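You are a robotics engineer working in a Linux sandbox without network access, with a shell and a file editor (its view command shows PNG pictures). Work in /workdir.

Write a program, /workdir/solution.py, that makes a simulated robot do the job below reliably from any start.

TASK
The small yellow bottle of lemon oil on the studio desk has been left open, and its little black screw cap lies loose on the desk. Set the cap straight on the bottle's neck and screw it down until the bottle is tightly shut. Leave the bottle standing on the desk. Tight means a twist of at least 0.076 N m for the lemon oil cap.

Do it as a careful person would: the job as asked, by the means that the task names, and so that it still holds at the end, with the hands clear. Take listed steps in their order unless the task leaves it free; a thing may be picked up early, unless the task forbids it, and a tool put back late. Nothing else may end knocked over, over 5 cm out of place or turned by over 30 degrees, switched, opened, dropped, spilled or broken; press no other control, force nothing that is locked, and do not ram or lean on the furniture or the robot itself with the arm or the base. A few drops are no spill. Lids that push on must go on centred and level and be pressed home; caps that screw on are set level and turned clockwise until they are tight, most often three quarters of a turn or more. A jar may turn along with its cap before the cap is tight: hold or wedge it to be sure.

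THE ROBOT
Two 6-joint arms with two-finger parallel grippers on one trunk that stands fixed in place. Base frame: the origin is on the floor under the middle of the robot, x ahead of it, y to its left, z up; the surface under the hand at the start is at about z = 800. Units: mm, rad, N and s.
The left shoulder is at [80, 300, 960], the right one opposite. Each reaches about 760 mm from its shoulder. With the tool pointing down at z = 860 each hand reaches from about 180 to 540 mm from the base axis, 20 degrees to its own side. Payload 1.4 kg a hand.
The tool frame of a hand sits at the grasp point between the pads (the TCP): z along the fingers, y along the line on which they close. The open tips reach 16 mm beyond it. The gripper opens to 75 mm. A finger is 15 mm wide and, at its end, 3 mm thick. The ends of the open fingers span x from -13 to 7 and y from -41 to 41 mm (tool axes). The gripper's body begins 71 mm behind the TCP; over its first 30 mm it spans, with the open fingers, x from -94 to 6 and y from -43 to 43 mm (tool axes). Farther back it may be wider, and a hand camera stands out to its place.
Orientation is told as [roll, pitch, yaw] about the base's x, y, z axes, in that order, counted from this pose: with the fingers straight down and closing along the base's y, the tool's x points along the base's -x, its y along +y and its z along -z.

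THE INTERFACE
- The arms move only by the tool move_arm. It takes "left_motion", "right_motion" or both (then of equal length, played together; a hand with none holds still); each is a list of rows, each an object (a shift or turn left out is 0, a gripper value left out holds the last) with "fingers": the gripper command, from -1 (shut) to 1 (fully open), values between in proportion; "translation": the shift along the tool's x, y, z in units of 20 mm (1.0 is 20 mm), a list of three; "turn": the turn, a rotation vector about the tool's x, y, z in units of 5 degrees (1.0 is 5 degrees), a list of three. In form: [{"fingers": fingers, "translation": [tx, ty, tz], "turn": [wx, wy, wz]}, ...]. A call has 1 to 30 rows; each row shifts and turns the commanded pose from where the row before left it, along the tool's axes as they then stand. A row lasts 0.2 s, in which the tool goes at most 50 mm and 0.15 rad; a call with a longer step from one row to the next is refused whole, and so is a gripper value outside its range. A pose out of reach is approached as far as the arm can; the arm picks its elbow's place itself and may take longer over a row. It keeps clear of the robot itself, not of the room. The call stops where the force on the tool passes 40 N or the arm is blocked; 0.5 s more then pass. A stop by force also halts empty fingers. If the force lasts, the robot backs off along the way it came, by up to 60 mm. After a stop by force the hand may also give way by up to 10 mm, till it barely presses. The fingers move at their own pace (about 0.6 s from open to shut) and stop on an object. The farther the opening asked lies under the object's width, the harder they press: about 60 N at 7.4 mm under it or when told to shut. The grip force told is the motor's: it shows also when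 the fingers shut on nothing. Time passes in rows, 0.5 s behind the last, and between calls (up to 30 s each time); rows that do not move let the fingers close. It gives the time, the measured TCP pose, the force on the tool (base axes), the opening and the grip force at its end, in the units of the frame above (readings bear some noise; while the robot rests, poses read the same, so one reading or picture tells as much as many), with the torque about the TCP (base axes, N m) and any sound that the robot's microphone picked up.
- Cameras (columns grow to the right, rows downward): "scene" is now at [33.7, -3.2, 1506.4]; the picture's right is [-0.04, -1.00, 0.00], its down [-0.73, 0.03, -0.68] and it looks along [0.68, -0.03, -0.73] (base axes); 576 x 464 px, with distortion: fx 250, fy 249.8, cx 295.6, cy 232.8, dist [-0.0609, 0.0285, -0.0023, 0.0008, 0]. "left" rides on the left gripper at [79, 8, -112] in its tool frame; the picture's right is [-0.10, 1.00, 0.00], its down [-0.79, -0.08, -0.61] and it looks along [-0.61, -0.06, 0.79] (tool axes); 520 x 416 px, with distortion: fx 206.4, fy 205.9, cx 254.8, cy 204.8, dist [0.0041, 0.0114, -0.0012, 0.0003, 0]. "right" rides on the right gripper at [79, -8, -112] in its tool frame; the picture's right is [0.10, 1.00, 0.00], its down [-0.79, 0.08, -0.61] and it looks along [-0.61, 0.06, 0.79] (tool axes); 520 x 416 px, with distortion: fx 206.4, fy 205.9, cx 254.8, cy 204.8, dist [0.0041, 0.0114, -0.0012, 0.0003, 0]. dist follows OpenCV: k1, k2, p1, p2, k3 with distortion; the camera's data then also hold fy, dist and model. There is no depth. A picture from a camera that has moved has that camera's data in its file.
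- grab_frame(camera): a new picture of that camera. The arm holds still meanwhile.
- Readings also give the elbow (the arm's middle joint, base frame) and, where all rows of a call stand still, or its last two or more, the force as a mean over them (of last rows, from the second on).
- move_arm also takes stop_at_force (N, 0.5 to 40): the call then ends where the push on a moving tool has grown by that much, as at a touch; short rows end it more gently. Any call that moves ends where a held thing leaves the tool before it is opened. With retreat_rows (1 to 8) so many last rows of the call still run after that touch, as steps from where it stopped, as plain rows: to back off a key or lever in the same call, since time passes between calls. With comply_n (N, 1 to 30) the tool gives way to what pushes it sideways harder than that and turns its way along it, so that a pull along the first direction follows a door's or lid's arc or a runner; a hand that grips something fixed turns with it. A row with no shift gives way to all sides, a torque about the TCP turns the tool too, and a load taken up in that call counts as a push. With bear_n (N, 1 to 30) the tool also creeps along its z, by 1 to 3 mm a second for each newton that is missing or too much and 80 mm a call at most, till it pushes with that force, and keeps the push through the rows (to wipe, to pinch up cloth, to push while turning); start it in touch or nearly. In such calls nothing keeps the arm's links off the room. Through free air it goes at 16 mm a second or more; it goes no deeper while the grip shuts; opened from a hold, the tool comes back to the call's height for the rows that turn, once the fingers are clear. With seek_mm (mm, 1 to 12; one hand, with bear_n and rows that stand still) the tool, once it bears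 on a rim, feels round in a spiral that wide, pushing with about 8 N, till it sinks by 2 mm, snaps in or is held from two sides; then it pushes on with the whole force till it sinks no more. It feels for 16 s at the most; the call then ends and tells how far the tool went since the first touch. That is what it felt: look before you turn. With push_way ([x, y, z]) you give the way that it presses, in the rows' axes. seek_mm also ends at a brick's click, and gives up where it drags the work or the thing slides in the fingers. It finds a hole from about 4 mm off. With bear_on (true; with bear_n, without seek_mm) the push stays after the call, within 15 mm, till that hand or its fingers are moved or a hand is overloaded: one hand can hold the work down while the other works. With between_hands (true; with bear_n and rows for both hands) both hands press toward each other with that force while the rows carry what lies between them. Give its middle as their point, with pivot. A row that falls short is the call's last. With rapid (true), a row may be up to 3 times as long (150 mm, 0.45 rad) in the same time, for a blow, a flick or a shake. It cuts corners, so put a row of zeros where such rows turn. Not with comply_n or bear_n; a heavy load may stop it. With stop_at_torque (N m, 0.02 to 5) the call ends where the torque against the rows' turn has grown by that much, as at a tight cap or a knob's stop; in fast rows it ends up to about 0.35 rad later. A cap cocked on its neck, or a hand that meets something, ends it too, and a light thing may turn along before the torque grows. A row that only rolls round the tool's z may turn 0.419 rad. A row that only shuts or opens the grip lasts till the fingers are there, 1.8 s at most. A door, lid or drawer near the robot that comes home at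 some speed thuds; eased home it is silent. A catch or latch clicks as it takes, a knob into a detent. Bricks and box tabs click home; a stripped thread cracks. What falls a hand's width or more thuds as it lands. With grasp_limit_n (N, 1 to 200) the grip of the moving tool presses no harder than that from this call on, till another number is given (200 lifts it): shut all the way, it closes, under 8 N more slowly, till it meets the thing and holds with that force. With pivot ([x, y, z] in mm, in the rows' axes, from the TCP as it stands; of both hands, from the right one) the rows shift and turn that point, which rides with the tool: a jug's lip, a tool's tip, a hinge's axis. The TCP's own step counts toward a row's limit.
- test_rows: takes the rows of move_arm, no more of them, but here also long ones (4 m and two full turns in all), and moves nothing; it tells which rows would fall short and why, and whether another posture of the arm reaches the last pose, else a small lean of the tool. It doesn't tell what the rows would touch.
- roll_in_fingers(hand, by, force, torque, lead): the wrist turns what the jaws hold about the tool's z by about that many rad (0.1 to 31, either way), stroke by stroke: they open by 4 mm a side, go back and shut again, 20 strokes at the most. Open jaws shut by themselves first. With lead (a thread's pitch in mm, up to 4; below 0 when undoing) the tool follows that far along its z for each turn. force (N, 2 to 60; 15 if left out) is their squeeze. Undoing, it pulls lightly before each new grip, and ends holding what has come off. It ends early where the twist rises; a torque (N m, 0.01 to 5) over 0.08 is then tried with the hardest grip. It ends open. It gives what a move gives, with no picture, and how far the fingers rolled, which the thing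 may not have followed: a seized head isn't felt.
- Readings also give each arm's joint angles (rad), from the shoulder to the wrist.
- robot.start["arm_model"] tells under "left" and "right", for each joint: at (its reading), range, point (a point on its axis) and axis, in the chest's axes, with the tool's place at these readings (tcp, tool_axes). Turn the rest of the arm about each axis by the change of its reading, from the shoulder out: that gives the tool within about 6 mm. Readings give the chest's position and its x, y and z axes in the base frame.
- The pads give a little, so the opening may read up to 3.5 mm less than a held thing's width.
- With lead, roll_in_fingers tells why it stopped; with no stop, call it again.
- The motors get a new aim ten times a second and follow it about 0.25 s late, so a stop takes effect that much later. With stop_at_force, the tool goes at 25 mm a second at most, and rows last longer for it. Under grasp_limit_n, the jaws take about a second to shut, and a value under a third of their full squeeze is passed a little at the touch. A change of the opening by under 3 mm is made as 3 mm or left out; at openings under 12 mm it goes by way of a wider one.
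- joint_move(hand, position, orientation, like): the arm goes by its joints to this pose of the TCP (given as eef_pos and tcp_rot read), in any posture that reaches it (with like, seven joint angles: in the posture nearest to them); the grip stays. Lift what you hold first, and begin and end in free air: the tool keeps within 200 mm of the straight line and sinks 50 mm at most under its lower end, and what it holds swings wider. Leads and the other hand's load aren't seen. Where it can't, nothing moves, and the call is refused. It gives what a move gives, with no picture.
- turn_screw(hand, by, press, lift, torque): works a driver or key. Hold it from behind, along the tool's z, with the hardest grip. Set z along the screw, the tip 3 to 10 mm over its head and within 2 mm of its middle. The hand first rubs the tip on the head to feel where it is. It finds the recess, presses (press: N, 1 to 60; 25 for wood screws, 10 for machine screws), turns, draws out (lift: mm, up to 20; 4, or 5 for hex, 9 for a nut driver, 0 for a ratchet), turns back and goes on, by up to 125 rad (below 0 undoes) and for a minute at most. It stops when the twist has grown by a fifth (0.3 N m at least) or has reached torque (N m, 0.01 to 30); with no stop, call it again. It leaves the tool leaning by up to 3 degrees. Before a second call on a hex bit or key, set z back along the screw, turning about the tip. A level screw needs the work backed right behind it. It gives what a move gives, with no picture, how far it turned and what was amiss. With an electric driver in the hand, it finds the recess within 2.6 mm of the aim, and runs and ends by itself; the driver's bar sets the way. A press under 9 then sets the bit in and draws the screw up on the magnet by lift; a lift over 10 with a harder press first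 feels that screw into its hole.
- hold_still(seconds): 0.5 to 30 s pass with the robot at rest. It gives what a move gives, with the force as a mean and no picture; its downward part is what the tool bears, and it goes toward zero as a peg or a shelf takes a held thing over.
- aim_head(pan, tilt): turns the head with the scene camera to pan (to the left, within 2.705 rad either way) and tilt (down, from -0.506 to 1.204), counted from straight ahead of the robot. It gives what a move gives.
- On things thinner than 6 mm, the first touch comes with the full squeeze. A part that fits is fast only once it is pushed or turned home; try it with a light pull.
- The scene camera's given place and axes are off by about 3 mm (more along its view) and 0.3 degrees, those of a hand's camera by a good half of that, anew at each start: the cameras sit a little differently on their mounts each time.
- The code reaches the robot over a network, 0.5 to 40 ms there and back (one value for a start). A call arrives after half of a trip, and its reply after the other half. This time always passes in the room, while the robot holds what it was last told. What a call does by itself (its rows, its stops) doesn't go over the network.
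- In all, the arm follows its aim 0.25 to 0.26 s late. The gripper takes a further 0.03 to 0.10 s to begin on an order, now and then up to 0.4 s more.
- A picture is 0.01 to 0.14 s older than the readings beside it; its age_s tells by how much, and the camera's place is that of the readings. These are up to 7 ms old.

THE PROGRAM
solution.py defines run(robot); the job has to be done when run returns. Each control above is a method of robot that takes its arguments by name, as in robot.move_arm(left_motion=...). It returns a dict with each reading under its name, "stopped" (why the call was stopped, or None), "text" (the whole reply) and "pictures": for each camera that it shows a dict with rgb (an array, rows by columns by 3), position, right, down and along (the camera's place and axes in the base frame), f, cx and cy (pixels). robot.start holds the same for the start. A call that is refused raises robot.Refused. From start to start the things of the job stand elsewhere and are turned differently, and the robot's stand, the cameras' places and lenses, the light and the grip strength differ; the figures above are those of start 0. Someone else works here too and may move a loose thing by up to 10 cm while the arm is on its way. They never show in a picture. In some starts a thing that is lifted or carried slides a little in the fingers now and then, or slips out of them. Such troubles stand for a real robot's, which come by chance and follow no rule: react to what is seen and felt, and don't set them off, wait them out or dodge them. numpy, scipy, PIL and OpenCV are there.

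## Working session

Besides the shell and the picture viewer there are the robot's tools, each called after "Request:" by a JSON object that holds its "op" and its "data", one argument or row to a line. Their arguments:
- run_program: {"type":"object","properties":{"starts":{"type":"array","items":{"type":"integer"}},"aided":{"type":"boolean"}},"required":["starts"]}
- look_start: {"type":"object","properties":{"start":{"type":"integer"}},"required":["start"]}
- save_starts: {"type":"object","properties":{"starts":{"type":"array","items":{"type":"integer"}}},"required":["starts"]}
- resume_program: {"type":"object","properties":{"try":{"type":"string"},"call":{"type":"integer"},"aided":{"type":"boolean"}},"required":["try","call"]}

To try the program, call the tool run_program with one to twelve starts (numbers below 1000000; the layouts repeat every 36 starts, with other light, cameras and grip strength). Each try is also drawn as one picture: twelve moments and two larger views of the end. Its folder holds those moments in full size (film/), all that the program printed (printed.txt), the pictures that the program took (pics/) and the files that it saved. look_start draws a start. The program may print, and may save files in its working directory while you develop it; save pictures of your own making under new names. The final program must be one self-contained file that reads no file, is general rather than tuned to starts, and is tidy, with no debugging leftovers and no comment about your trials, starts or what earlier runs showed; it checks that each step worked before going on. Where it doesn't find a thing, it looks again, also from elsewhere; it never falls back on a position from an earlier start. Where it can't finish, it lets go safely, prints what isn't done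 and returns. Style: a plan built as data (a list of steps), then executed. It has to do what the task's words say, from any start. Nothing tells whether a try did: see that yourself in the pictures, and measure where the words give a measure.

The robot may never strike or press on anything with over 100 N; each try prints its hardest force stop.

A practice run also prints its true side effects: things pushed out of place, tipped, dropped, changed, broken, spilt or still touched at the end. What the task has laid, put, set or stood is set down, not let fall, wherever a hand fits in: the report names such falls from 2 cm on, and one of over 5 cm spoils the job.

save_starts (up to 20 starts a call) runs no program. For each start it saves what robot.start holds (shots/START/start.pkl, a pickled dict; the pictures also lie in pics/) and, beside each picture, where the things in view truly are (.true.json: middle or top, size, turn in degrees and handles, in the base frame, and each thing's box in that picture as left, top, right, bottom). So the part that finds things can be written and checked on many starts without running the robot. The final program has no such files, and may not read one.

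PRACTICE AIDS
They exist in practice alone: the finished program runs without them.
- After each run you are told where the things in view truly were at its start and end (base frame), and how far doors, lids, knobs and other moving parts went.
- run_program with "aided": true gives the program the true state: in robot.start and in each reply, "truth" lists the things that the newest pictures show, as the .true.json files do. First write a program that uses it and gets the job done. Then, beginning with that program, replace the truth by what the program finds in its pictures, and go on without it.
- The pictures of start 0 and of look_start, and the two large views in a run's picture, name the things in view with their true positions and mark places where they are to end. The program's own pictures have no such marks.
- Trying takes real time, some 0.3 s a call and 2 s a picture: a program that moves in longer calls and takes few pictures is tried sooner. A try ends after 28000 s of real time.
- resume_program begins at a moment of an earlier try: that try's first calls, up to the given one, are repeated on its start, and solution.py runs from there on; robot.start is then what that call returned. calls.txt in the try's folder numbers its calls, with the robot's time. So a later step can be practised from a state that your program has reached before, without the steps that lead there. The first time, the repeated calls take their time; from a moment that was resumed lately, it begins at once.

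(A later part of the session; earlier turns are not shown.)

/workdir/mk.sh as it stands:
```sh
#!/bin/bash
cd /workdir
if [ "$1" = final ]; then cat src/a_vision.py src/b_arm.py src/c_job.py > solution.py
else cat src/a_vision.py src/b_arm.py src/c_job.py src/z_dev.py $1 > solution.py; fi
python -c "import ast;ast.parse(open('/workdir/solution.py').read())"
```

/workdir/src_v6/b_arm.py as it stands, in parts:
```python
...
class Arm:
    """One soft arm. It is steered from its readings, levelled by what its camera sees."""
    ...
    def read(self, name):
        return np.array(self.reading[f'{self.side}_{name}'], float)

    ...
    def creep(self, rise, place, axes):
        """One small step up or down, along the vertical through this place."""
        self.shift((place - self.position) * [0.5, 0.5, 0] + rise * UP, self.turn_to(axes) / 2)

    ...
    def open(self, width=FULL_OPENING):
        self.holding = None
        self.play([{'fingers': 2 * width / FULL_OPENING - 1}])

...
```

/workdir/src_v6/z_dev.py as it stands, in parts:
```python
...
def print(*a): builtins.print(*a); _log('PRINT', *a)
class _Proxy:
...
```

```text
truly, at the end (base frame, mm): lemon oil bottle middle [541.0, -11.0, 852.0], turned -16.0 degrees; headphones middle [471.0, 295.0, 842.0], turned -70.0 degrees; microphone boom middle [465.0, -405.0, 1027.0], turned to -0.0 degrees (shut -5.0, open 45.0); left control key middle [317.0, 186.0, 678.0], slid to -0.0 (shut 0.0, open 2.0); right arrow key middle [317.0, -141.0, 678.0], slid to -0.0 (shut 0.0, open 2.0); left alt key middle [317.0, 157.0, 678.0], slid to -0.0 (shut 0.0, open 2.0); down arrow key middle [317.0, -122.0, 678.0], slid to -0.0 (shut 0.0, open 2.0); headphone lead middle [445.0, 473.0, 808.0]; function key middle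 [317.0, 132.0, 678.0], slid to -0.0 (shut 0.0, open 2.0); left arrow key middle [317.0, -102.0, 678.0], slid to -0.0 (shut 0.0, open 2.0); right control key middle [317.0, -46.0, 678.0], slid to -0.0 (shut 0.0, open 2.0); space bar middle [317.0, 60.0, 678.0], slid to -0.0 (shut 0.0, open 2.0); right alt key middle [317.0, -16.0, 678.0], slid to -0.0 (shut 0.0, open 2.0); lemon oil cap middle [541.0, -11.0, 897.0], turned -55.0 degrees; computer keyboard middle [359.0, 20.0, 667.0], turned -90.0 degrees; gate pedal middle [650.0, -245.0, 820.0], turned -95.0 degrees
truly, parts that move: left control key slides from 0 (shut) to 2 (open) mm: -0 at the start, -0 to -0 on the way, -0 at the end; microphone boom turns from -5 (shut) to 45 (open) degrees: -0 at the start, -0 to -0 on the way, -0 at the end; left alt key slides from 0 (shut) to 2 (open) mm: -0 at the start, -0 to -0 on the way, -0 at the end; right arrow key slides from 0 (shut) to 2 (open) mm: -0 at the start, -0 to -0 on the way, -0 at the end; function key slides from 0 (shut) to 2 (open) mm: -0 at the start, -0 to -0 on the way, -0 at the end; down arrow key slides from 0 (shut) to 2 (open) mm: -0 at the start, -0 to -0 on the way, -0 at the end; left arrow key slides from 0 (shut) to 2 (open) mm: -0 at the start, -0 to -0 on the way, -0 at the end; gate pedal footswitch slides from 0 (shut) to 4 (open) mm: -0 at the start, -0 to -0 on the way, -0 at the end
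The bottle stands on the desk, shut with a twist of 0.19 N m.

start 197: the program ran to its end; ended at 451 s after 541 calls; force stops 0; side effects: none; picture: runs/042_start197/film.png
truly, at the start (base frame, mm): lemon oil bottle middle [384.0, -41.0, 852.0], turned 120.0 degrees; headphones middle [471.0, 295.0, 842.0], turned -70.0 degrees; headphone lead middle [445.0, 473.0, 808.0]; left control key middle [317.0, 186.0, 678.0], slid to -0.0 (shut 0.0, open 2.0); microphone boom middle [465.0, -405.0, 1027.0], turned to -0.0 degrees (shut -5.0, open 45.0); left alt key middle [317.0, 157.0, 678.0], slid to -0.0 (shut 0.0, open 2.0); right arrow key middle [317.0, -141.0, 678.0], slid to -0.0 (shut 0.0, open 2.0); function key middle [317.0, 132.0, 678.0], slid to -0.0 (shut 0.0, open 2.0); down arrow key middle [317.0, -122.0, 678.0], slid to -0.0 (shut 0.0, open 2.0); left arrow key middle [317.0, -102.0, 678.0], slid to -0.0 (shut 0.0, open 2.0); space bar middle [317.0, 60.0, 678.0], slid to -0.0 (shut 0.0, open 2.0); gate pedal footswitch middle [616.0, -242.0, 847.0], slid to -0.0 (shut 0.0, open 4.0); lemon oil cap middle [480.0, 40.0, 811.0], turned -90.0 degrees; right control key middle [317.0, -46.0, 678.0], slid to -0.0 (shut 0.0, open 2.0); right alt key middle [317.0, -16.0, 678.0], slid to -0.0 (shut 0.0, open 2.0); gate pedal middle [650.0, -245.0, 820.0], turned -95.0 degrees
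truly, at the end (base frame, mm): lemon oil bottle middle [389.0, -39.0, 852.0], turned 16.0 degrees; headphones middle [471.0, 295.0, 842.0], turned -70.0 degrees; lemon oil cap middle [389.0, -39.0, 897.0], turned -38.0 degrees; microphone boom middle [465.0, -405.0, 1027.0], turned to -0.0 degrees (shut -5.0, open 45.0); right arrow key middle [317.0, -141.0, 678.0], slid to -0.0 (shut 0.0, open 2.0); left control key middle [317.0, 186.0, 678.0], slid to -0.0 (shut 0.0, open 2.0); down arrow key middle [317.0, -122.0, 678.0], slid to -0.0 (shut 0.0, open 2.0); left alt key middle [317.0, 157.0, 678.0], slid to -0.0 (shut 0.0, open 2.0); left arrow key middle [317.0, -102.0, 678.0], slid to -0.0 (shut 0.0, open 2.0); headphone lead middle [445.0, 473.0, 808.0]; function key middle [317.0, 132.0, 678.0], slid to -0.0 (shut 0.0, open 2.0); right control key middle [317.0, -46.0, 678.0], slid to -0.0 (shut 0.0, open 2.0); space bar middle [317.0, 60.0, 678.0], slid to -0.0 (shut 0.0, open 2.0); right alt key middle [317.0, -16.0, 678.0], slid to -0.0 (shut 0.0, open 2.0); computer keyboard middle [359.0, 20.0, 667.0], turned -90.0 degrees; gate pedal middle [650.0, -245.0, 820.0], turned -95.0 degrees
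truly, parts that move: left control key slides from 0 (shut) to 2 (open) mm: -0 at the start, -0 to -0 on the way, -0 at the end; microphone boom turns from -5 (shut) to 45 (open) degrees: -0 at the start, -0 to -0 on the way, -0 at the end; left alt key slides from 0 (shut) to 2 (open) mm: -0 at the start, -0 to -0 on the way, -0 at the end; right arrow key slides from 0 (shut) to 2 (open) mm: -0 at the start, -0 to -0 on the way, -0 at the end; function key slides from 0 (shut) to 2 (open) mm: -0 at the start, -0 to -0 on the way, -0 at the end; down arrow key slides from 0 (shut) to 2 (open) mm: -0 at the start, -0 to -0 on the way, -0 at the end; left arrow key slides from 0 (shut) to 2 (open) mm: -0 at the start, -0 to -0 on the way, -0 at the end; space bar slides from 0 (shut) to 2 (open) mm: -0 at the start, -0 to -0 on the way, -0 at the end
The bottle stands on the desk, shut with a twist of 0.17 N m.

start 198: the program ran to its end; ended at 459 s after 544 calls; force stops 0; side effects: none; picture: runs/042_start198/film.png
truly, at the start (base frame, mm): lemon oil bottle middle [420.0, -177.0, 852.0], turned -16.0 degrees; headphones middle [471.0, 245.0, 842.0], turned -70.0 degrees; headphone lead middle [445.0, 423.0, 808.0]; gate pedal footswitch middle [616.0, -292.0, 847.0], slid to -0.0 (shut 0.0, open 4.0); microphone boom middle [465.0, -455.0, 1027.0], turned to -0.0 degrees (shut -5.0, open 45.0); right arrow key middle [317.0, -191.0, 678.0], slid to -0.0 (shut 0.0, open 2.0); down arrow key middle [317.0, -172.0, 678.0], slid to -0.0 (shut 0.0, open 2.0); gate pedal middle [650.0, -295.0, 820.0], turned -95.0 degrees; chorus pedal footswitch middle [646.0, -217.0, 847.0], slid to -0.0 (shut 0.0, open 4.0); left arrow key middle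 [317.0, -152.0, 678.0], slid to -0.0 (shut 0.0, open 2.0); left control key middle [317.0, 136.0, 678.0], slid to -0.0 (shut 0.0, open 2.0); gate pedal depth knob middle [683.0, -313.0, 848.0], turned to 108.0 degrees (shut 0.0, open 270.0); left alt key middle [317.0, 107.0, 678.0], slid to -0.0 (shut 0.0, open 2.0); gate pedal level knob middle [685.0, -283.0, 848.0], turned to 108.0 degrees (shut 0.0, open 270.0); preamp power switch middle [682.0, -390.0, 911.0], turned to 38.0 degrees (shut 0.0, open 38.0); chorus pedal middle [680.0, -215.0, 820.0], turned -86.0 degrees
truly, at the end (base frame, mm): lemon oil bottle middle [429.0, -177.0, 852.0], turned -116.0 degrees; lemon oil cap middle [429.0, -177.0, 897.0], turned -68.0 degrees; headphones middle [471.0, 245.0, 842.0], turned -70.0 degrees; headphone lead middle [445.0, 423.0, 808.0]; right arrow key middle [317.0, -191.0, 678.0], slid to -0.0 (shut 0.0, open 2.0); down arrow key middle [317.0, -172.0, 678.0], slid to -0.0 (shut 0.0, open 2.0); left arrow key middle [317.0, -152.0, 678.0], slid to -0.0 (shut 0.0, open 2.0); microphone boom middle [465.0, -455.0, 1027.0], turned to -0.0 degrees (shut -5.0, open 45.0); right control key middle [317.0, -96.0, 678.0], slid to -0.0 (shut 0.0, open 2.0); left control key middle [317.0, 136.0, 678.0], slid to -0.0 (shut 0.0, open 2.0); left alt key middle [317.0, 107.0, 678.0], slid to -0.0 (shut 0.0, open 2.0); right alt key middle [317.0, -66.0, 678.0], slid to -0.0 (shut 0.0, open 2.0); function key middle [317.0, 82.0, 678.0], slid to -0.0 (shut 0.0, open 2.0); gate pedal footswitch middle [616.0, -292.0, 847.0], slid to -0.0 (shut 0.0, open 4.0); computer keyboard middle [359.0, -30.0, 667.0], turned -90.0 degrees; space bar middle [317.0, 10.0, 678.0],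 slid to -0.0 (shut 0.0, open 2.0)
truly, parts that move: gate pedal footswitch slides from 0 (shut) to 4 (open) mm: -0 at the start, -0 to -0 on the way, -0 at the end; microphone boom turns from -5 (shut) to 45 (open) degrees: -0 at the start, -0 to -0 on the way, -0 at the end; right arrow key slides from 0 (shut) to 2 (open) mm: -0 at the start, -0 to -0 on the way, -0 at the end; down arrow key slides from 0 (shut) to 2 (open) mm: -0 at the start, -0 to -0 on the way, -0 at the end; chorus pedal footswitch slides from 0 (shut) to 4 (open) mm: -0 at the start, -0 to -0 on the way, -0 at the end; left arrow key slides from 0 (shut) to 2 (open) mm: -0 at the start, -0 to -0 on the way, -0 at the end; left control key slides from 0 (shut) to 2 (open) mm: -0 at the start, -0 to -0 on the way, -0 at the end; gate pedal depth knob turns from 0 (shut) to 270 (open) degrees: 108 at the start, 108 to 108 on the way, 108 at the end
The bottle stands on the desk, shut with a twist of 0.16 N m.
```

View /workdir/runs/042_start192/film.png

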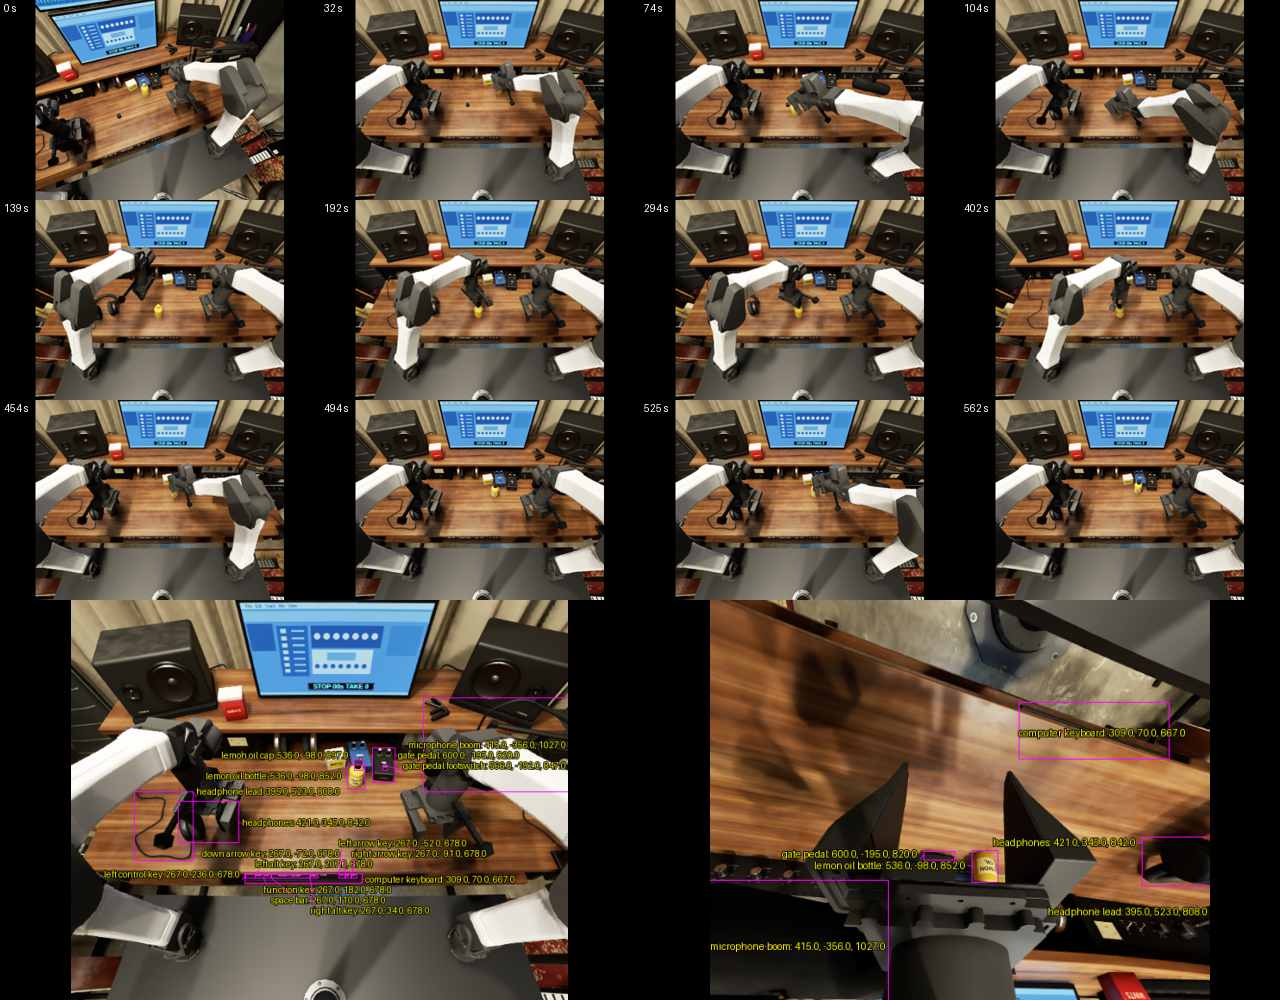

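```bash
cd /workdir; ls runs/042_start192 runs/042_start192/film; ls runs/042_start192/pics | wc -l; head -c 1200 runs/042_start192/calls.txt; grep -n -v "move_arm" runs/042_start192/calls.txt | cut -c1-110 | tail -40
```

```text
runs/042_start192:
calls.txt
film
film.png
pics
printed.txt
solution.py

runs/042_start192/film:
00_0s.png
01_32s.png
02_74s.png
03_104s.png
04_139s.png
05_192s.png
06_294s.png
07_402s.png
08_454s.png
09_494s.png
10_525s.png
11_562s.png
144
1 0.8 s move_arm
2 1.9 s move_arm
3 3.3 s move_arm
4 4.2 s move_arm
5 5.4 s move_arm
6 6.5 s move_arm
7 7.5 s move_arm
8 8.4 s move_arm
9 9.7 s aim_head
10 9.8 s grab_frame
11 12.4 s move_arm
12 13.8 s move_arm
13 16.5 s move_arm
14 17.2 s move_arm
15 18.0 s move_arm
16 18.0 s grab_frame
17 19.1 s move_arm
18 19.1 s grab_frame
19 21.4 s move_arm
20 22.1 s move_arm
21 22.9 s move_arm
22 22.9 s grab_frame
23 26.2 s move_arm
24 26.9 s move_arm
25 29.3 s move_arm
26 30.0 s move_arm
27 30.8 s move_arm
28 31.5 s move_arm
29 32.2 s move_arm
30 33.0 s move_arm
31 33.8 s move_arm
32 34.5 s move_arm
33 35.3 s move_arm
34 37.1 s move_arm
35 38.7 s move_arm
36 40.0 s move_arm
37 41.4 s move_arm
38 42.7 s move_arm
39 44.0 s move_arm
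40 44.8 s move_arm
41 45.5 s move_arm
42 46.3 s move_arm
43 47.0 s move_arm
44 47.8 s move_arm
45 48.5 s move_arm
46 49.3 s move_arm
47 50.0 s move_arm
48 50.8 s move_arm
49 51.5 s move_arm
50 52.4 s move_arm
51 53.1 s move_arm
52 53.9 s move_arm
53 54.9 s move_arm
54 56.8 s move_arm
55 57.5 s move_arm
56 59.7 s move_arm
57 62.0 s move_arm
58 63.1 s aim_head
59 63.1 s grab_frame
60 65.3 s move_arm
61 66.0 s move_arm
62 67.1 s aim_head
63 67.1 s grab_frame
64 69.5 s 193:193 180.8 s grab_frame
196:196 182.6 s grab_frame
199:199 184.4 s grab_frame
202:202 186.2 s grab_frame
205:205 187.9 s grab_frame
208:208 189.6 s grab_frame
211:211 191.4 s grab_frame
214:214 193.2 s grab_frame
216:216 194.2 s grab_frame
219:219 195.9 s grab_frame
222:222 197.7 s grab_frame
225:225 199.5 s grab_frame
232:232 205.2 s grab_frame
282:282 246.9 s grab_frame
329:329 285.8 s grab_frame
375:375 324.6 s grab_frame
422:422 363.6 s grab_frame
428:428 367.7 s grab_frame
486:486 415.1 s grab_frame
490:490 424.1 s aim_head
491:491 424.1 s grab_frame
496:496 430.5 s grab_frame
498:498 431.6 s grab_frame
502:502 435.9 s grab_frame
559:559 491.6 s aim_head
560:560 491.6 s grab_frame
561:561 493.5 s aim_head
562:562 493.5 s grab_frame
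568:568 500.5 s grab_frame
570:570 501.6 s grab_frame
574:574 505.7 s grab_frame
580:580 515.0 s aim_head
581:581 515.1 s grab_frame
582:582 517.1 s aim_head
583:583 517.1 s grab_frame
589:589 524.5 s grab_frame
591:591 525.6 s grab_frame
595:595 529.3 s grab_frame
626:626 562.4 s aim_head
627:627 562.4 s grab_frame
```

```bash
cd /workdir; ./mk.sh; cat mv.py; cat sm.py
```

```text
import sys; from ovl import *
np.set_printoptions(precision=1,suppress=True,linewidth=200)
from scipy.spatial.transform import Rotation as R
L=load(sys.argv[1]);a,b=int(sys.argv[2]),int(sys.argv[3])
for n,name,k,r in L['moves']:
    if a<=n<=b and name=='move_arm':
        s='left' if 'left_motion' in k else 'right';rows=k[s+'_motion']
        ax=R.from_euler('xyz',r[s+'_tcp_rot']).as_matrix()@np.diag([-1,1,-1])
        d=ax@sum(np.array(x.get('translation',[0,0,0])) for x in rows)*20
        print(n,s[0],'d',d,'p',np.array(r[s+'_eef_pos']),'rot',np.degrees(r[s+'_tcp_rot']),'F',np.array(r[s+'_ft_force']),'T',np.round(np.array(r[s+'_ft_torque'])*100).astype(int),'w',r[s+'_gripper_width'],{x:y for x,y in k.items() if 'motion' not in x} or '')
import sys,glob,re
for n in sys.argv[1:]:
  for d in sorted(glob.glob(f'runs/{int(n):03d}_*')):
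    t=open(d+'/log.txt').read()
    print(d[5:],'aims',t.count('aim_cap'),'lifts',t.count('lift @'),'tw',*re.findall(r'stroke @\S+ (\S+)',t),'rim',*[f'{float(x):.1f}' for x in re.findall(r'rim_height @\S+ (\S+)',t)],'w',*re.findall(r'grip @\S+ (\w)\w+ \[.*?\] w(\S+)',t) and [a+b for a,b in re.findall(r'grip @\S+ (\w)\w+ \[.*?\] w(\S+)',t) if a=='r'],'!',t.count(' ! '))
```

Request:
{"op": "run_program", "data": {
  "starts": [192],
  "aided": true
}}

```text
start 192: the program ran to its end; ended at 434 s after 511 calls; force stops 0; side effects: none; picture: runs/043_start192/film.png
truly, at the start (base frame, mm): lemon oil bottle middle [530.0, -104.0, 852.0], turned -3.0 degrees; headphones middle [421.0, 345.0, 842.0], turned -70.0 degrees; microphone boom middle [415.0, -355.0, 1027.0], turned to -0.0 degrees (shut -5.0, open 45.0); left control key middle [267.0, 236.0, 678.0], slid to -0.0 (shut 0.0, open 2.0); left alt key middle [267.0, 207.0, 678.0], slid to -0.0 (shut 0.0, open 2.0); function key middle [267.0, 182.0, 678.0], slid to -0.0 (shut 0.0, open 2.0); headphone lead middle [395.0, 523.0, 808.0]; lemon oil cap middle [430.0, 90.0, 811.0], turned -90.0 degrees; right arrow key middle [267.0, -91.0, 678.0], slid to -0.0 (shut 0.0, open 2.0); down arrow key middle [267.0, -72.0, 678.0], slid to -0.0 (shut 0.0, open 2.0); gate pedal footswitch middle [566.0, -192.0, 847.0], slid to -0.0 (shut 0.0, open 4.0); space bar middle [267.0, 110.0, 678.0], slid to -0.0 (shut 0.0, open 2.0); left arrow key middle [267.0, -52.0, 678.0], slid to -0.0 (shut 0.0, open 2.0); gate pedal middle [600.0, -195.0, 820.0], turned -95.0 degrees; computer keyboard middle [309.0, 70.0, 667.0], turned -90.0 degrees; chorus pedal footswitch middle [596.0, -117.0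, 847.0], slid to -0.0 (shut 0.0, open 4.0)
truly, at the end (base frame, mm): lemon oil bottle middle [531.0, -99.0, 852.0], turned -100.0 degrees; headphones middle [421.0, 345.0, 842.0], turned -70.0 degrees; microphone boom middle [415.0, -355.0, 1027.0], turned to -0.0 degrees (shut -5.0, open 45.0); left control key middle [267.0, 236.0, 678.0], slid to -0.0 (shut 0.0, open 2.0); left alt key middle [267.0, 207.0, 678.0], slid to -0.0 (shut 0.0, open 2.0); function key middle [267.0, 182.0, 678.0], slid to -0.0 (shut 0.0, open 2.0); lemon oil cap middle [531.0, -99.0, 897.0], turned -54.0 degrees; gate pedal footswitch middle [566.0, -192.0, 847.0], slid to -0.0 (shut 0.0, open 4.0); right arrow key middle [267.0, -91.0, 678.0], slid to -0.0 (shut 0.0, open 2.0); space bar middle [267.0, 110.0, 678.0], slid to -0.0 (shut 0.0, open 2.0); down arrow key middle [267.0, -72.0, 678.0], slid to -0.0 (shut 0.0, open 2.0); headphone lead middle [395.0, 523.0, 808.0]; left arrow key middle [267.0, -52.0, 678.0], slid to -0.0 (shut 0.0, open 2.0); computer keyboard middle [309.0, 70.0, 667.0], turned -90.0 degrees; gate pedal middle [600.0, -195.0, 820.0], turned -95.0 degrees; chorus pedal footswitch middle [596.0, -117.0, 847.0], slid to -0.0 (shut 0.0, open 4.0)
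truly, parts that move: microphone boom turns from -5 (shut) to 45 (open) degrees: -0 at the start, -0 to -0 on the way, -0 at the end; left control key slides from 0 (shut) to 2 (open) mm: -0 at the start, -0 to -0 on the way, -0 at the end; left alt key slides from 0 (shut) to 2 (open) mm: -0 at the start, -0 to -0 on the way, -0 at the end; function key slides from 0 (shut) to 2 (open) mm: -0 at the start, -0 to -0 on the way, -0 at the end; right arrow key slides from 0 (shut) to 2 (open) mm: -0 at the start, -0 to -0 on the way, -0 at the end; down arrow key slides from 0 (shut) to 2 (open) mm: -0 at the start, -0 to -0 on the way, -0 at the end; gate pedal footswitch slides from 0 (shut) to 4 (open) mm: -0 at the start, -0 to -0 on the way, -0 at the end; space bar slides from 0 (shut) to 2 (open) mm: -0 at the start, -0 to -0 on the way, -0 at the end
The bottle stands on the desk, shut with a twist of 0.20 N m.
```

View /workdir/runs/042_start192/film/08_454s.png

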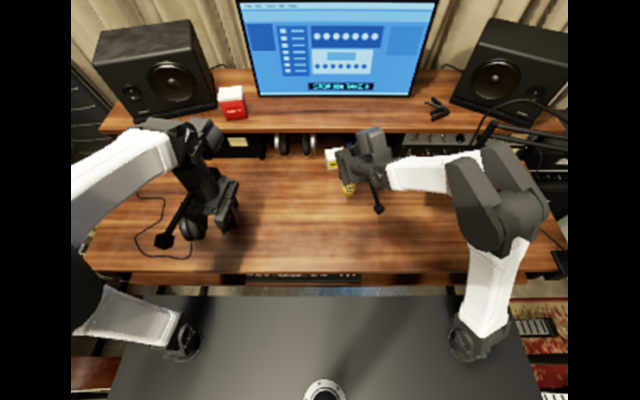

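```bash
cd /workdir; sed -n '495,562p' runs/042_start192/calls.txt | tr '\n' ';' | sed 's/ move_arm//g'; echo; ls runs/042_start192/pics | tail -32 | tr '\n' ' '; echo; grep -n "==\|lift\|lower\|grip" runs/043_start192/log.txt | tail -12; python mv.py 043.192 480 511
```

```text
495 430.5 s;496 430.5 s grab_frame;497 431.5 s;498 431.6 s grab_frame;499 434.4 s;500 435.1 s;501 435.9 s;502 435.9 s grab_frame;503 439.1 s;504 439.8 s;505 442.4 s;506 443.1 s;507 443.9 s;508 444.6 s;509 445.3 s;510 446.1 s;511 446.8 s;512 448.2 s;513 450.1 s;514 451.5 s;515 452.9 s;516 454.2 s;517 454.9 s;518 455.7 s;519 456.4 s;520 457.2 s;521 458.0 s;522 458.8 s;523 459.5 s;524 460.3 s;525 461.0 s;526 461.8 s;527 462.5 s;528 463.3 s;529 464.0 s;530 464.8 s;531 465.7 s;532 466.4 s;533 467.2 s;534 467.9 s;535 468.7 s;536 469.4 s;537 470.2 s;538 470.9 s;539 471.7 s;540 472.4 s;541 473.2 s;542 473.9 s;543 474.7 s;544 475.4 s;545 476.2 s;546 476.9 s;547 477.7 s;548 478.4 s;549 479.1 s;550 479.9 s;551 480.6 s;552 481.4 s;553 482.2 s;554 482.9 s;555 484.7 s;556 486.0 s;557 488.8 s;558 490.5 s;559 491.6 s aim_head;560 491.6 s grab_frame;561 493.5 s aim_head;562 493.5 s grab_frame;
525_left.json 525_left.png 531_scene.json 531_scene.png 536_scene.json 536_scene.png 538_right.json 538_right.png 542_right.json 542_right.png 602_scene.json 602_scene.png 604_scene.json 604_scene.png 610_scene.json 610_scene.png 612_right.json 612_right.png 616_right.json 616_right.png 623_scene.json 623_scene.png 625_scene.json 625_scene.png 631_scene.json 631_scene.png 633_right.json 633_right.png 637_right.json 637_right.png 670_scene.json 670_scene.png 
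109:== run the cap down the thread @ 198
114:  grip @207-208 left [366.1  21.  911.6] w21.0 lev[-0.5 -0.3]
121:  grip @250-251 left [365.9  19.7 910.9] w20.8 lev[-0.6 -0. ]
128:  grip @295-296 left [366.8  18.6 912.2] w20.8 lev[-0.3  0.3]
135:  grip @349-350 left [366.   20.1 910.8] w20.8 lev[-0.3  0. ]
142:== tighten the cap @ 396
147:  grip @409-410 left [365.7  16.9 911.7] w20.8 lev[-0.5 -0.1]
154:== withdraw @ 454
158:== stand the bottle back in its place @ 459
179:  grip @472-473 right [372.5  33.3 850.9] w41.8 lev[1.3 0.8]
180:  lift @473-480 [373.2  32.7 862.5] F[ 0.1 -0.3 -4.7]
181:  lower @486-504 [544.6 -89.7 865.5] F[-2.8 -0.9  1.2]
480 r d [0.5 0.8 4. ] p [373.2  32.7 862.5] rot [ -0.4 -51.3  45.9] F [ 0.1 -0.3 -4.7] T [ 1 -8  0] w 41.8 
481 r d [ 26.9 -21.1  -1.7] p [396.7  13.1 865.3] rot [ -0.1 -51.9  42.5] F [-3.2 -1.5 -1.7] T [-1  2 -4] w 41.8 
482 r d [ 31.  -21.8  -4.4] p [431.3  -2.9 868.1] rot [  0.4 -52.7  38.5] F [-3.9 -2.3 -0.6] T [ 5 -3 -3] w 41.8 
483 r d [ 23.7 -25.9  -7.1] p [457.5 -24.1 867.4] rot [  0.2 -52.7  34.6] F [-5.9 -3.   1.9] T [ 2 -2 -4] w 41.8 
484 r d [ 25.2 -24.7  -6.6] p [487.3 -44.1 866.9] rot [  0.7 -52.8  30.5] F [-7.5 -4.4  2.4] T [-1 -5  8] w 41.8 
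485 r d [ 23.  -24.8  -5.9] p [512.8 -66.9 866.4] rot [  0.4 -52.7  27.1] F [-5.2 -1.6  2.8] T [ 4  1 -4] w 41.8 
486 r d [ 25.2 -22.3  -5.4] p [541.1 -86.5 865.5] rot [  0.  -52.2  24. ] F [-8.7 -2.2  3. ] T [ 0  1 -7] w 41.8 
487 r d [-1.1 -0.8 -4. ] p [541.5 -86.4 865.5] rot [  0.  -52.3  23.9] F [-0.5  1.4  5.4] T [-10  23  -3] w 41.8 
488 r d [-1.3 -0.9 -4. ] p [542.5 -85.9 865.2] rot [  0.  -52.9  23.9] F [-0.4  0.9  4.9] T [-5 18  2] w 41.8 
489 r d [-1.8 -1.1 -4. ] p [543.  -85.6 865.1] rot [  0.2 -53.4  23.8] F [-1.   1.4  4.5] T [-14  22  -5] w 41.8 
490 r d [-2.1 -1.3 -4. ] p [543.4 -85.5 865. ] rot [  0.1 -53.7  23.9] F [-2.1 -1.1  5.6] T [-9 18 -2] w 41.8 
491 r d [-2.3 -1.3 -4. ] p [543.7 -85.3 864.8] rot [  0.2 -54.1  23.9] F [-4.  -0.4  5.1] T [ 1  2 -4] w 41.8 
492 r d [-2.4 -1.5 -4. ] p [543.7 -85.6 864.6] rot [  0.5 -54.   23.8] F [-5.2 -0.4  6. ] T [-4  8 -6] w 41.8 
493 r d [-2.4 -1.3 -4. ] p [543.6 -85.7 864.2] rot [  0.5 -54.1  23.7] F [-2.7 -0.2  7.3] T [-7 19  4] w 41.8 
494 r d [-2.4 -1.3 -4. ] p [543.5 -85.7 864.1] rot [  0.5 -54.1  23.7] F [-1.9 -0.1  6.6] T [-2 16  5] w 41.8 
495 r d [-2.3 -1.3 -4. ] p [543.4 -85.8 863.9] rot [  0.4 -54.   23.8] F [-0.2  1.6  8.4] T [-7 27  0] w 41.8 
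496 r d [-2.3 -1.2 -4. ] p [543.3 -85.7 863.8] rot [  0.3 -53.9  23.8] F [-1.3  0.6  7.5] T [ 2 11  6] w 41.8 
497 r d [-2.2 -1.3 -4. ] p [543.3 -85.6 863.6] rot [  0.3 -53.9  23.8] F [-0.1  1.1  7.6] T [-9 22  3] w 41.8 
498 r d [-2.2 -1.3 -4. ] p [543.2 -85.6 863.4] rot [  0.4 -53.8  23.8] F [-1.   0.2  8.5] T [-5 16 -1] w 41.8 
499 r d [-2.2 -1.3 -4. ] p [543.1 -85.7 863.1] rot [  0.3 -53.8  23.8] F [0.4 2.2 9.3] T [-9 27  1] w 41.8 
500 r d [-2.1 -1.3 -4. ] p [542.9 -85.6 863. ] rot [  0.1 -53.8  24. ] F [-0.9  0.6 10.2] T [-6 26  3] w 41.8 
501 r d [15.3  6.8 32.5] p [543.7 -86.1 864.5] rot [ -0.2 -53.8  24.1] F [-1.9 -0.1  4.8] T [1 8 4] w 41.8 
502 r d [10.   5.  19.1] p [544.1 -89.  865. ] rot [ -1.  -52.9  24.5] F [-1.7 -0.2  1.5] T [ 8 -3  5] w 41.8 
503 r d [2.8 3.2 5.8] p [544.4 -89.5 865.2] rot [ -1.1 -52.6  24.5] F [-3.8 -0.1  2. ] T [ 6 -7  0] w 41.8 
504 r d [3.8 3.9 7.7] p [544.6 -89.7 865.5] rot [ -1.2 -52.3  24.5] F [-2.8 -0.9  1.2] T [ 4 -7  1] w 41.8 
505 r d [0. 0. 0.] p [542.8 -90.8 861.4] rot [ -1.3 -51.5  24.5] F [-4.  -1.6  0.1] T [ 5 -6  1] w 74.8 
506 r d [-26.9 -11.5  52.4] p [ 518.  -101.5  906.4] rot [ -1.5 -50.7  24.6] F [ 4.1  1.4 -0.3] T [ 4 -8  2] w 74.8 
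507 r d [-7.3 -3.1 28.8] p [ 505.5 -107.1  927.1] rot [ -1.6 -49.5  24.6] F [ 0.7 -0.6 -3.4] T [ 5 -9  4] w 74.8 
508 r d [-150.8  -64.7   80.9] p [ 335.8 -179.3  946.7] rot [ -0.1 -11.7  23.3] F [ 3.4  0.3 -0.4] T [ 3 -2  5] w 74.8 
509 r d [-68.5 -63.9   5.5] p [ 277.2 -251.2  948.7] rot [ 0.7 -2.4 12.7] F [4.4 2.2 0.6] T [-2 -5 -6] w 74.8 
```

```bash
cd /workdir; cat > x5.py <<'E'

def run(robot):
    r=_Proxy(robot)
    try:
        arm=Arm(r,'right')
        builtins.print({k:v for k,v in robot.start.items() if k.startswith('right_')})
        place,axes=arm.position,arm.axes
        for i in range(14):
            arm.creep(4,place,axes)
            builtins.print(arm.position,np.degrees(arm.read('tcp_rot')),'F',arm.read('ft_force'),'T',np.round(arm.read('ft_torque'),2).tolist(),arm.read('elbow'))
        r.grab_frame(camera='scene'); r.grab_frame(camera='right')
        r.grab_frame(camera='left')
    finally: pickle.dump(_L, open('log.pkl', 'wb'))
E
./mk.sh x5.py
```

```text
(no output)
```

Request:
{"op": "resume_program", "data": {
  "try": "042_start192",
  "call": 516,
  "aided": true
}}

```text
start 192: the program ran to its end; ended at 465 s after 17 calls; force stops 0; side effects: lemon oil is still touched; picture: runs/044_start192/film.png
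truly, at the start (base frame, mm): lemon oil bottle middle [530.0, -104.0, 852.0], turned -3.0 degrees; headphones middle [421.0, 345.0, 842.0], turned -70.0 degrees; microphone boom middle [415.0, -355.0, 1027.0], turned to -0.0 degrees (shut -5.0, open 45.0); left control key middle [267.0, 236.0, 678.0], slid to -0.0 (shut 0.0, open 2.0); left alt key middle [267.0, 207.0, 678.0], slid to -0.0 (shut 0.0, open 2.0); function key middle [267.0, 182.0, 678.0], slid to -0.0 (shut 0.0, open 2.0); headphone lead middle [395.0, 523.0, 808.0]; lemon oil cap middle [430.0, 90.0, 811.0], turned -90.0 degrees; right arrow key middle [267.0, -91.0, 678.0], slid to -0.0 (shut 0.0, open 2.0); down arrow key middle [267.0, -72.0, 678.0], slid to -0.0 (shut 0.0, open 2.0); gate pedal footswitch middle [566.0, -192.0, 847.0], slid to -0.0 (shut 0.0, open 4.0); space bar middle [267.0, 110.0, 678.0], slid to -0.0 (shut 0.0, open 2.0); left arrow key middle [267.0, -52.0, 678.0], slid to -0.0 (shut 0.0, open 2.0); gate pedal middle [600.0, -195.0, 820.0], turned -95.0 degrees; computer keyboard middle [309.0, 70.0, 667.0], turned -90.0 degrees; chorus pedal footswitch middle [596.0, -117.0, 847.0], slid to -0.0 (shut 0.0, open 4.0)
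truly, at the end (base frame, mm): lemon oil bottle middle [503.0, -79.0, 857.0], turned -89.0 degrees; lemon oil cap middle [505.0, -79.0, 901.0], turned -46.0 degrees; chorus pedal footswitch middle [596.0, -117.0, 847.0], slid to -0.0 (shut 0.0, open 4.0); pick box lid middle [620.0, -35.0, 849.0], turned -78.0 degrees; pick box middle [620.0, -35.0, 823.0], turned -78.0 degrees; chorus pedal middle [630.0, -115.0, 820.0], turned -86.0 degrees; gate pedal footswitch middle [566.0, -192.0, 847.0], slid to -0.0 (shut 0.0, open 4.0); chorus pedal level knob middle [663.0, -98.0, 848.0], turned to 108.0 degrees (shut 0.0, open 270.0); gate pedal middle [600.0, -195.0, 820.0], turned -95.0 degrees; chorus pedal depth knob middle [665.0, -128.0, 848.0], turned to 108.0 degrees (shut 0.0, open 270.0); gate pedal level knob middle [635.0, -183.0, 848.0], turned to 108.0 degrees (shut 0.0, open 270.0); headphones middle [421.0, 345.0, 842.0], turned -70.0 degrees; gate pedal depth knob middle [633.0, -213.0, 848.0], turned to 108.0 degrees (shut 0.0, open 270.0); keyboard tray middle [500.0, -12.0, 649.0], slid to 0.0 (shut 0.0, open 260.0); headphones middle [729.0, 100.0, 842.0], turned -90.0 degrees; left control key middle [267.0, 236.0, 678.0], slid to -0.0 (shut 0.0, open 2.0)
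truly, parts that move: microphone boom turns from -5 (shut) to 45 (open) degrees: -0 at the start, -0.1 to -0 on the way, -0.1 at the end; left control key slides from 0 (shut) to 2 (open) mm: -0 at the start, -0 to -0 on the way, -0 at the end; left alt key slides from 0 (shut) to 2 (open) mm: -0 at the start, -0 to -0 on the way, -0 at the end; function key slides from 0 (shut) to 2 (open) mm: -0 at the start, -0 to -0 on the way, -0 at the end; right arrow key slides from 0 (shut) to 2 (open) mm: -0 at the start, -0 to -0 on the way, -0 at the end; down arrow key slides from 0 (shut) to 2 (open) mm: -0 at the start, -0 to -0 on the way, -0 at the end; gate pedal footswitch slides from 0 (shut) to 4 (open) mm: -0 at the start, -0 to -0 on the way, -0 at the end; space bar slides from 0 (shut) to 2 (open) mm: -0 at the start, -0 to -0 on the way, -0 at the end
{'right_eef_pos': [519.0, -63.9, 871.7], 'right_tcp_rot': [0.005, -0.929, 0.473], 'right_ft_force': [-6.1, -1.2, 5.0], 'right_ft_torque': [0.06, -0.02, 0.05], 'right_gripper_width': 41.6, 'right_gripper_force': 27.7, 'right_joint angles': [0.473, 0.482, 0.0, 1.932, -0.201, 1.566, 0.0], 'right_elbow': [187.0, -235.1, 1194.3]}
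[519.1 -65.  871.9] [  0.2 -52.8  27.1] F [-5.1 -0.6  2.9] T [0.13, -0.06, 0.04] [ 187.  -235.1 1194.3]
[518.7 -65.5 872.3] [  0.  -52.3  27. ] F [-3.  -0.7  2. ] T [0.13, -0.09, 0.05] [ 186.  -235.1 1194.3]
[518.7 -65.9 872.6] [  0.  -52.1  27. ] F [-1.2 -0.2  1.2] T [0.11, -0.13, 0.01] [ 186.  -235.1 1194.3]
[518.8 -66.4 872.7] [ -0.2 -52.   27.2] F [-0.8  1.4  1.5] T [0.07, 0.01, -0.03] [ 186.  -235.1 1194.3]
[518.5 -66.4 872.9] [ -0.2 -52.2  27.2] F [2.7 2.6 1.4] T [0.0, 0.02, 0.02] [ 186.2 -236.  1194.1]
[518.  -66.5 873.2] [ -0.2 -52.1  27.2] F [ 1.4  1.  -1.3] T [0.12, -0.09, 0.03] [ 186.  -235.9 1195. ]
[516.8 -67.2 873.5] [ -0.2 -51.8  27.2] F [ 2.2  1.  -0.8] T [0.05, -0.07, 0.04] [ 185.1 -236.2 1194.8]
[516.5 -66.9 873.7] [ -0.3 -51.8  27.3] F [ 3.4  1.2 -1.7] T [0.08, -0.07, 0.02] [ 185.1 -236.2 1194.8]
[515.2 -67.6 873.9] [ -0.2 -51.4  27.3] F [ 2.1  2.1 -2.5] T [0.06, -0.04, -0.02] [ 184.  -237.1 1195.9]
[515.1 -67.7 873.9] [ -0.1 -51.4  27.3] F [ 2.2  1.6 -0.9] T [0.03, -0.09, -0.02] [ 184.  -237.1 1195.9]
[514.7 -67.1 874.3] [ -0.1 -51.6  27.3] F [ 4.5  2.9 -1.9] T [-0.04, 0.0, -0.01] [ 182.9 -237.  1195.9]
[514.5 -66.7 874.5] [ -0.2 -51.6  27.4] F [ 1.6  0.3 -2.4] T [0.04, -0.07, 0.0] [ 182.9 -237.  1195.9]
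[514.4 -65.7 876.9] [ -0.1 -51.9  27.4] F [ 2.1  0.7 -4.3] T [0.03, -0.11, 0.05] [ 182.  -237.  1196.8]
[514.8 -66.2 878.1] [  0.4 -52.1  27.1] F [-1.1 -0.4 -3. ] T [-0.05, -0.08, 0.01] [ 182.  -238.  1196.9]
```

```bash
cd /workdir; cat > solution.py <<'E'
def run(robot):
    print({k:v for k,v in robot.start.items() if k.startswith('right_')})
E
grep -v move_arm runs/042_start192/calls.txt | sed -n 1,30p | tr '\n' ';'; sed -n '1,30p;56,125p' runs/042_start192/calls.txt | tr '\n' ';' | sed 's/ move_arm//g'
```

```text
9 9.7 s aim_head;10 9.8 s grab_frame;16 18.0 s grab_frame;18 19.1 s grab_frame;22 22.9 s grab_frame;58 63.1 s aim_head;59 63.1 s grab_frame;62 67.1 s aim_head;63 67.1 s grab_frame;68 74.8 s grab_frame;70 75.9 s grab_frame;73 78.8 s grab_frame;105 112.4 s aim_head;106 112.4 s grab_frame;114 121.6 s grab_frame;115 122.8 s grab_frame;117 123.8 s grab_frame;122 128.9 s grab_frame;124 131.3 s grab_frame;133 144.6 s grab_frame;137 147.9 s grab_frame;139 149.4 s grab_frame;142 151.2 s grab_frame;145 152.9 s grab_frame;148 154.7 s grab_frame;151 156.4 s grab_frame;154 158.2 s grab_frame;157 159.9 s grab_frame;160 161.6 s grab_frame;163 163.4 s grab_frame;1 0.8 s;2 1.9 s;3 3.3 s;4 4.2 s;5 5.4 s;6 6.5 s;7 7.5 s;8 8.4 s;9 9.7 s aim_head;10 9.8 s grab_frame;11 12.4 s;12 13.8 s;13 16.5 s;14 17.2 s;15 18.0 s;16 18.0 s grab_frame;17 19.1 s;18 19.1 s grab_frame;19 21.4 s;20 22.1 s;21 22.9 s;22 22.9 s grab_frame;23 26.2 s;24 26.9 s;25 29.3 s;26 30.0 s;27 30.8 s;28 31.5 s;29 32.2 s;30 33.0 s;56 59.7 s;57 62.0 s;58 63.1 s aim_head;59 63.1 s grab_frame;60 65.3 s;61 66.0 s;62 67.1 s aim_head;63 67.1 s grab_frame;64 69.5 s;65 71.7 s;66 74.0 s;67 74.7 s;68 74.8 s grab_frame;69 75.8 s;70 75.9 s grab_frame;71 78.1 s;72 78.8 s;73 78.8 s grab_frame;74 81.7 s;75 82.4 s;76 83.2 s;77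 83.9 s;78 84.7 s;79 87.2 s;80 88.0 s;81 88.7 s;82 89.4 s;83 90.2 s;84 90.9 s;85 91.7 s;86 92.4 s;87 93.6 s;88 94.3 s;89 95.1 s;90 95.8 s;91 96.6 s;92 97.3 s;93 98.1 s;94 98.8 s;95 99.6 s;96 100.3 s;97 101.1 s;98 101.8 s;99 102.6 s;100 104.4 s;101 106.1 s;102 107.1 s;103 109.0 s;104 111.3 s;105 112.4 s aim_head;106 112.4 s grab_frame;107 114.9 s;108 116.4 s;109 117.7 s;110 119.3 s;111 120.0 s;112 120.8 s;113 121.5 s;114 121.6 s grab_frame;115 122.8 s grab_frame;116 123.7 s;117 123.8 s grab_frame;118 126.7 s;119 127.4 s;120 128.2 s;121 128.9 s;122 128.9 s grab_frame;123 131.2 s;124 131.3 s grab_frame;125 133.9 s;
```

Request:
{"op": "resume_program", "data": {
  "try": "042_start192",
  "call": 59
}}

```text
start 192: the program ran to its end; ended at 63 s after 0 calls; force stops 0; side effects: none; picture: runs/045_start192/film.png
truly, at the start (base frame, mm): lemon oil bottle middle [530.0, -104.0, 852.0], turned -3.0 degrees; headphones middle [421.0, 345.0, 842.0], turned -70.0 degrees; microphone boom middle [415.0, -355.0, 1027.0], turned to -0.0 degrees (shut -5.0, open 45.0); left control key middle [267.0, 236.0, 678.0], slid to -0.0 (shut 0.0, open 2.0); left alt key middle [267.0, 207.0, 678.0], slid to -0.0 (shut 0.0, open 2.0); function key middle [267.0, 182.0, 678.0], slid to -0.0 (shut 0.0, open 2.0); headphone lead middle [395.0, 523.0, 808.0]; lemon oil cap middle [430.0, 90.0, 811.0], turned -90.0 degrees; right arrow key middle [267.0, -91.0, 678.0], slid to -0.0 (shut 0.0, open 2.0); down arrow key middle [267.0, -72.0, 678.0], slid to -0.0 (shut 0.0, open 2.0); gate pedal footswitch middle [566.0, -192.0, 847.0], slid to -0.0 (shut 0.0, open 4.0); space bar middle [267.0, 110.0, 678.0], slid to -0.0 (shut 0.0, open 2.0); left arrow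 key middle [267.0, -52.0, 678.0], slid to -0.0 (shut 0.0, open 2.0); gate pedal middle [600.0, -195.0, 820.0], turned -95.0 degrees; computer keyboard middle [309.0, 70.0, 667.0], turned -90.0 degrees; chorus pedal footswitch middle [596.0, -117.0, 847.0], slid to -0.0 (shut 0.0, open 4.0)
truly, at the end (base frame, mm): lemon oil bottle middle [382.0, 42.0, 852.0], turned 28.0 degrees; headphones middle [421.0, 345.0, 842.0], turned -70.0 degrees; microphone boom middle [415.0, -356.0, 1027.0], turned to -0.1 degrees (shut -5.0, open 45.0); lemon oil cap middle [430.0, 90.0, 811.0], turned -90.0 degrees; left control key middle [267.0, 236.0, 678.0], slid to -0.0 (shut 0.0, open 2.0); left alt key middle [267.0, 207.0, 678.0], slid to -0.0 (shut 0.0, open 2.0); function key middle [267.0, 182.0, 678.0], slid to -0.0 (shut 0.0, open 2.0); right arrow key middle [267.0, -91.0, 678.0], slid to -0.0 (shut 0.0, open 2.0); gate pedal footswitch middle [566.0, -192.0, 847.0], slid to -0.0 (shut 0.0, open 4.0); down arrow key middle [267.0, -72.0, 678.0], slid to -0.0 (shut 0.0, open 2.0); space bar middle [267.0, 110.0, 678.0], slid to -0.0 (shut 0.0, open 2.0); headphone lead middle [395.0, 523.0, 808.0]; left arrow key middle [267.0, -52.0, 678.0], slid to -0.0 (shut 0.0, open 2.0); gate pedal middle [600.0, -195.0, 820.0], turned -95.0 degrees; computer keyboard middle [309.0, 70.0, 667.0], turned -90.0 degrees; chorus pedal footswitch middle [596.0, -117.0, 847.0], slid to -0.0 (shut 0.0, open 4.0)
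truly, parts that move: microphone boom turns from -5 (shut) to 45 (open) degrees: -0 at the start, -0.1 to -0 on the way, -0.1 at the end; left control key slides from 0 (shut) to 2 (open) mm: -0 at the start, -0 to -0 on the way, -0 at the end; left alt key slides from 0 (shut) to 2 (open) mm: -0 at the start, -0 to -0 on the way, -0 at the end; function key slides from 0 (shut) to 2 (open) mm: -0 at the start, -0 to -0 on the way, -0 at the end; right arrow key slides from 0 (shut) to 2 (open) mm: -0 at the start, -0 to -0 on the way, -0 at the end; down arrow key slides from 0 (shut) to 2 (open) mm: -0 at the start, -0 to -0 on the way, -0 at the end; gate pedal footswitch slides from 0 (shut) to 4 (open) mm: -0 at the start, -0 to -0 on the way, -0 at the end; space bar slides from 0 (shut) to 2 (open) mm: -0 at the start, -0 to -0 on the way, -0 at the end
{'right_eef_pos': [277.4, -247.9, 943.6], 'right_tcp_rot': [-0.049, 0.012, 0.222], 'right_ft_force': [2.3, 1.4, 1.4], 'right_ft_torque': [0.03, -0.02, -0.02], 'right_gripper_width': 75.0, 'right_gripper_force': 0.0, 'right_joint angles': [0.262, 0.007, 0.0, 1.967, 1.183, 1.618, 0.042], 'right_elbow': [81.0, -294.1, 1224.3]}
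```

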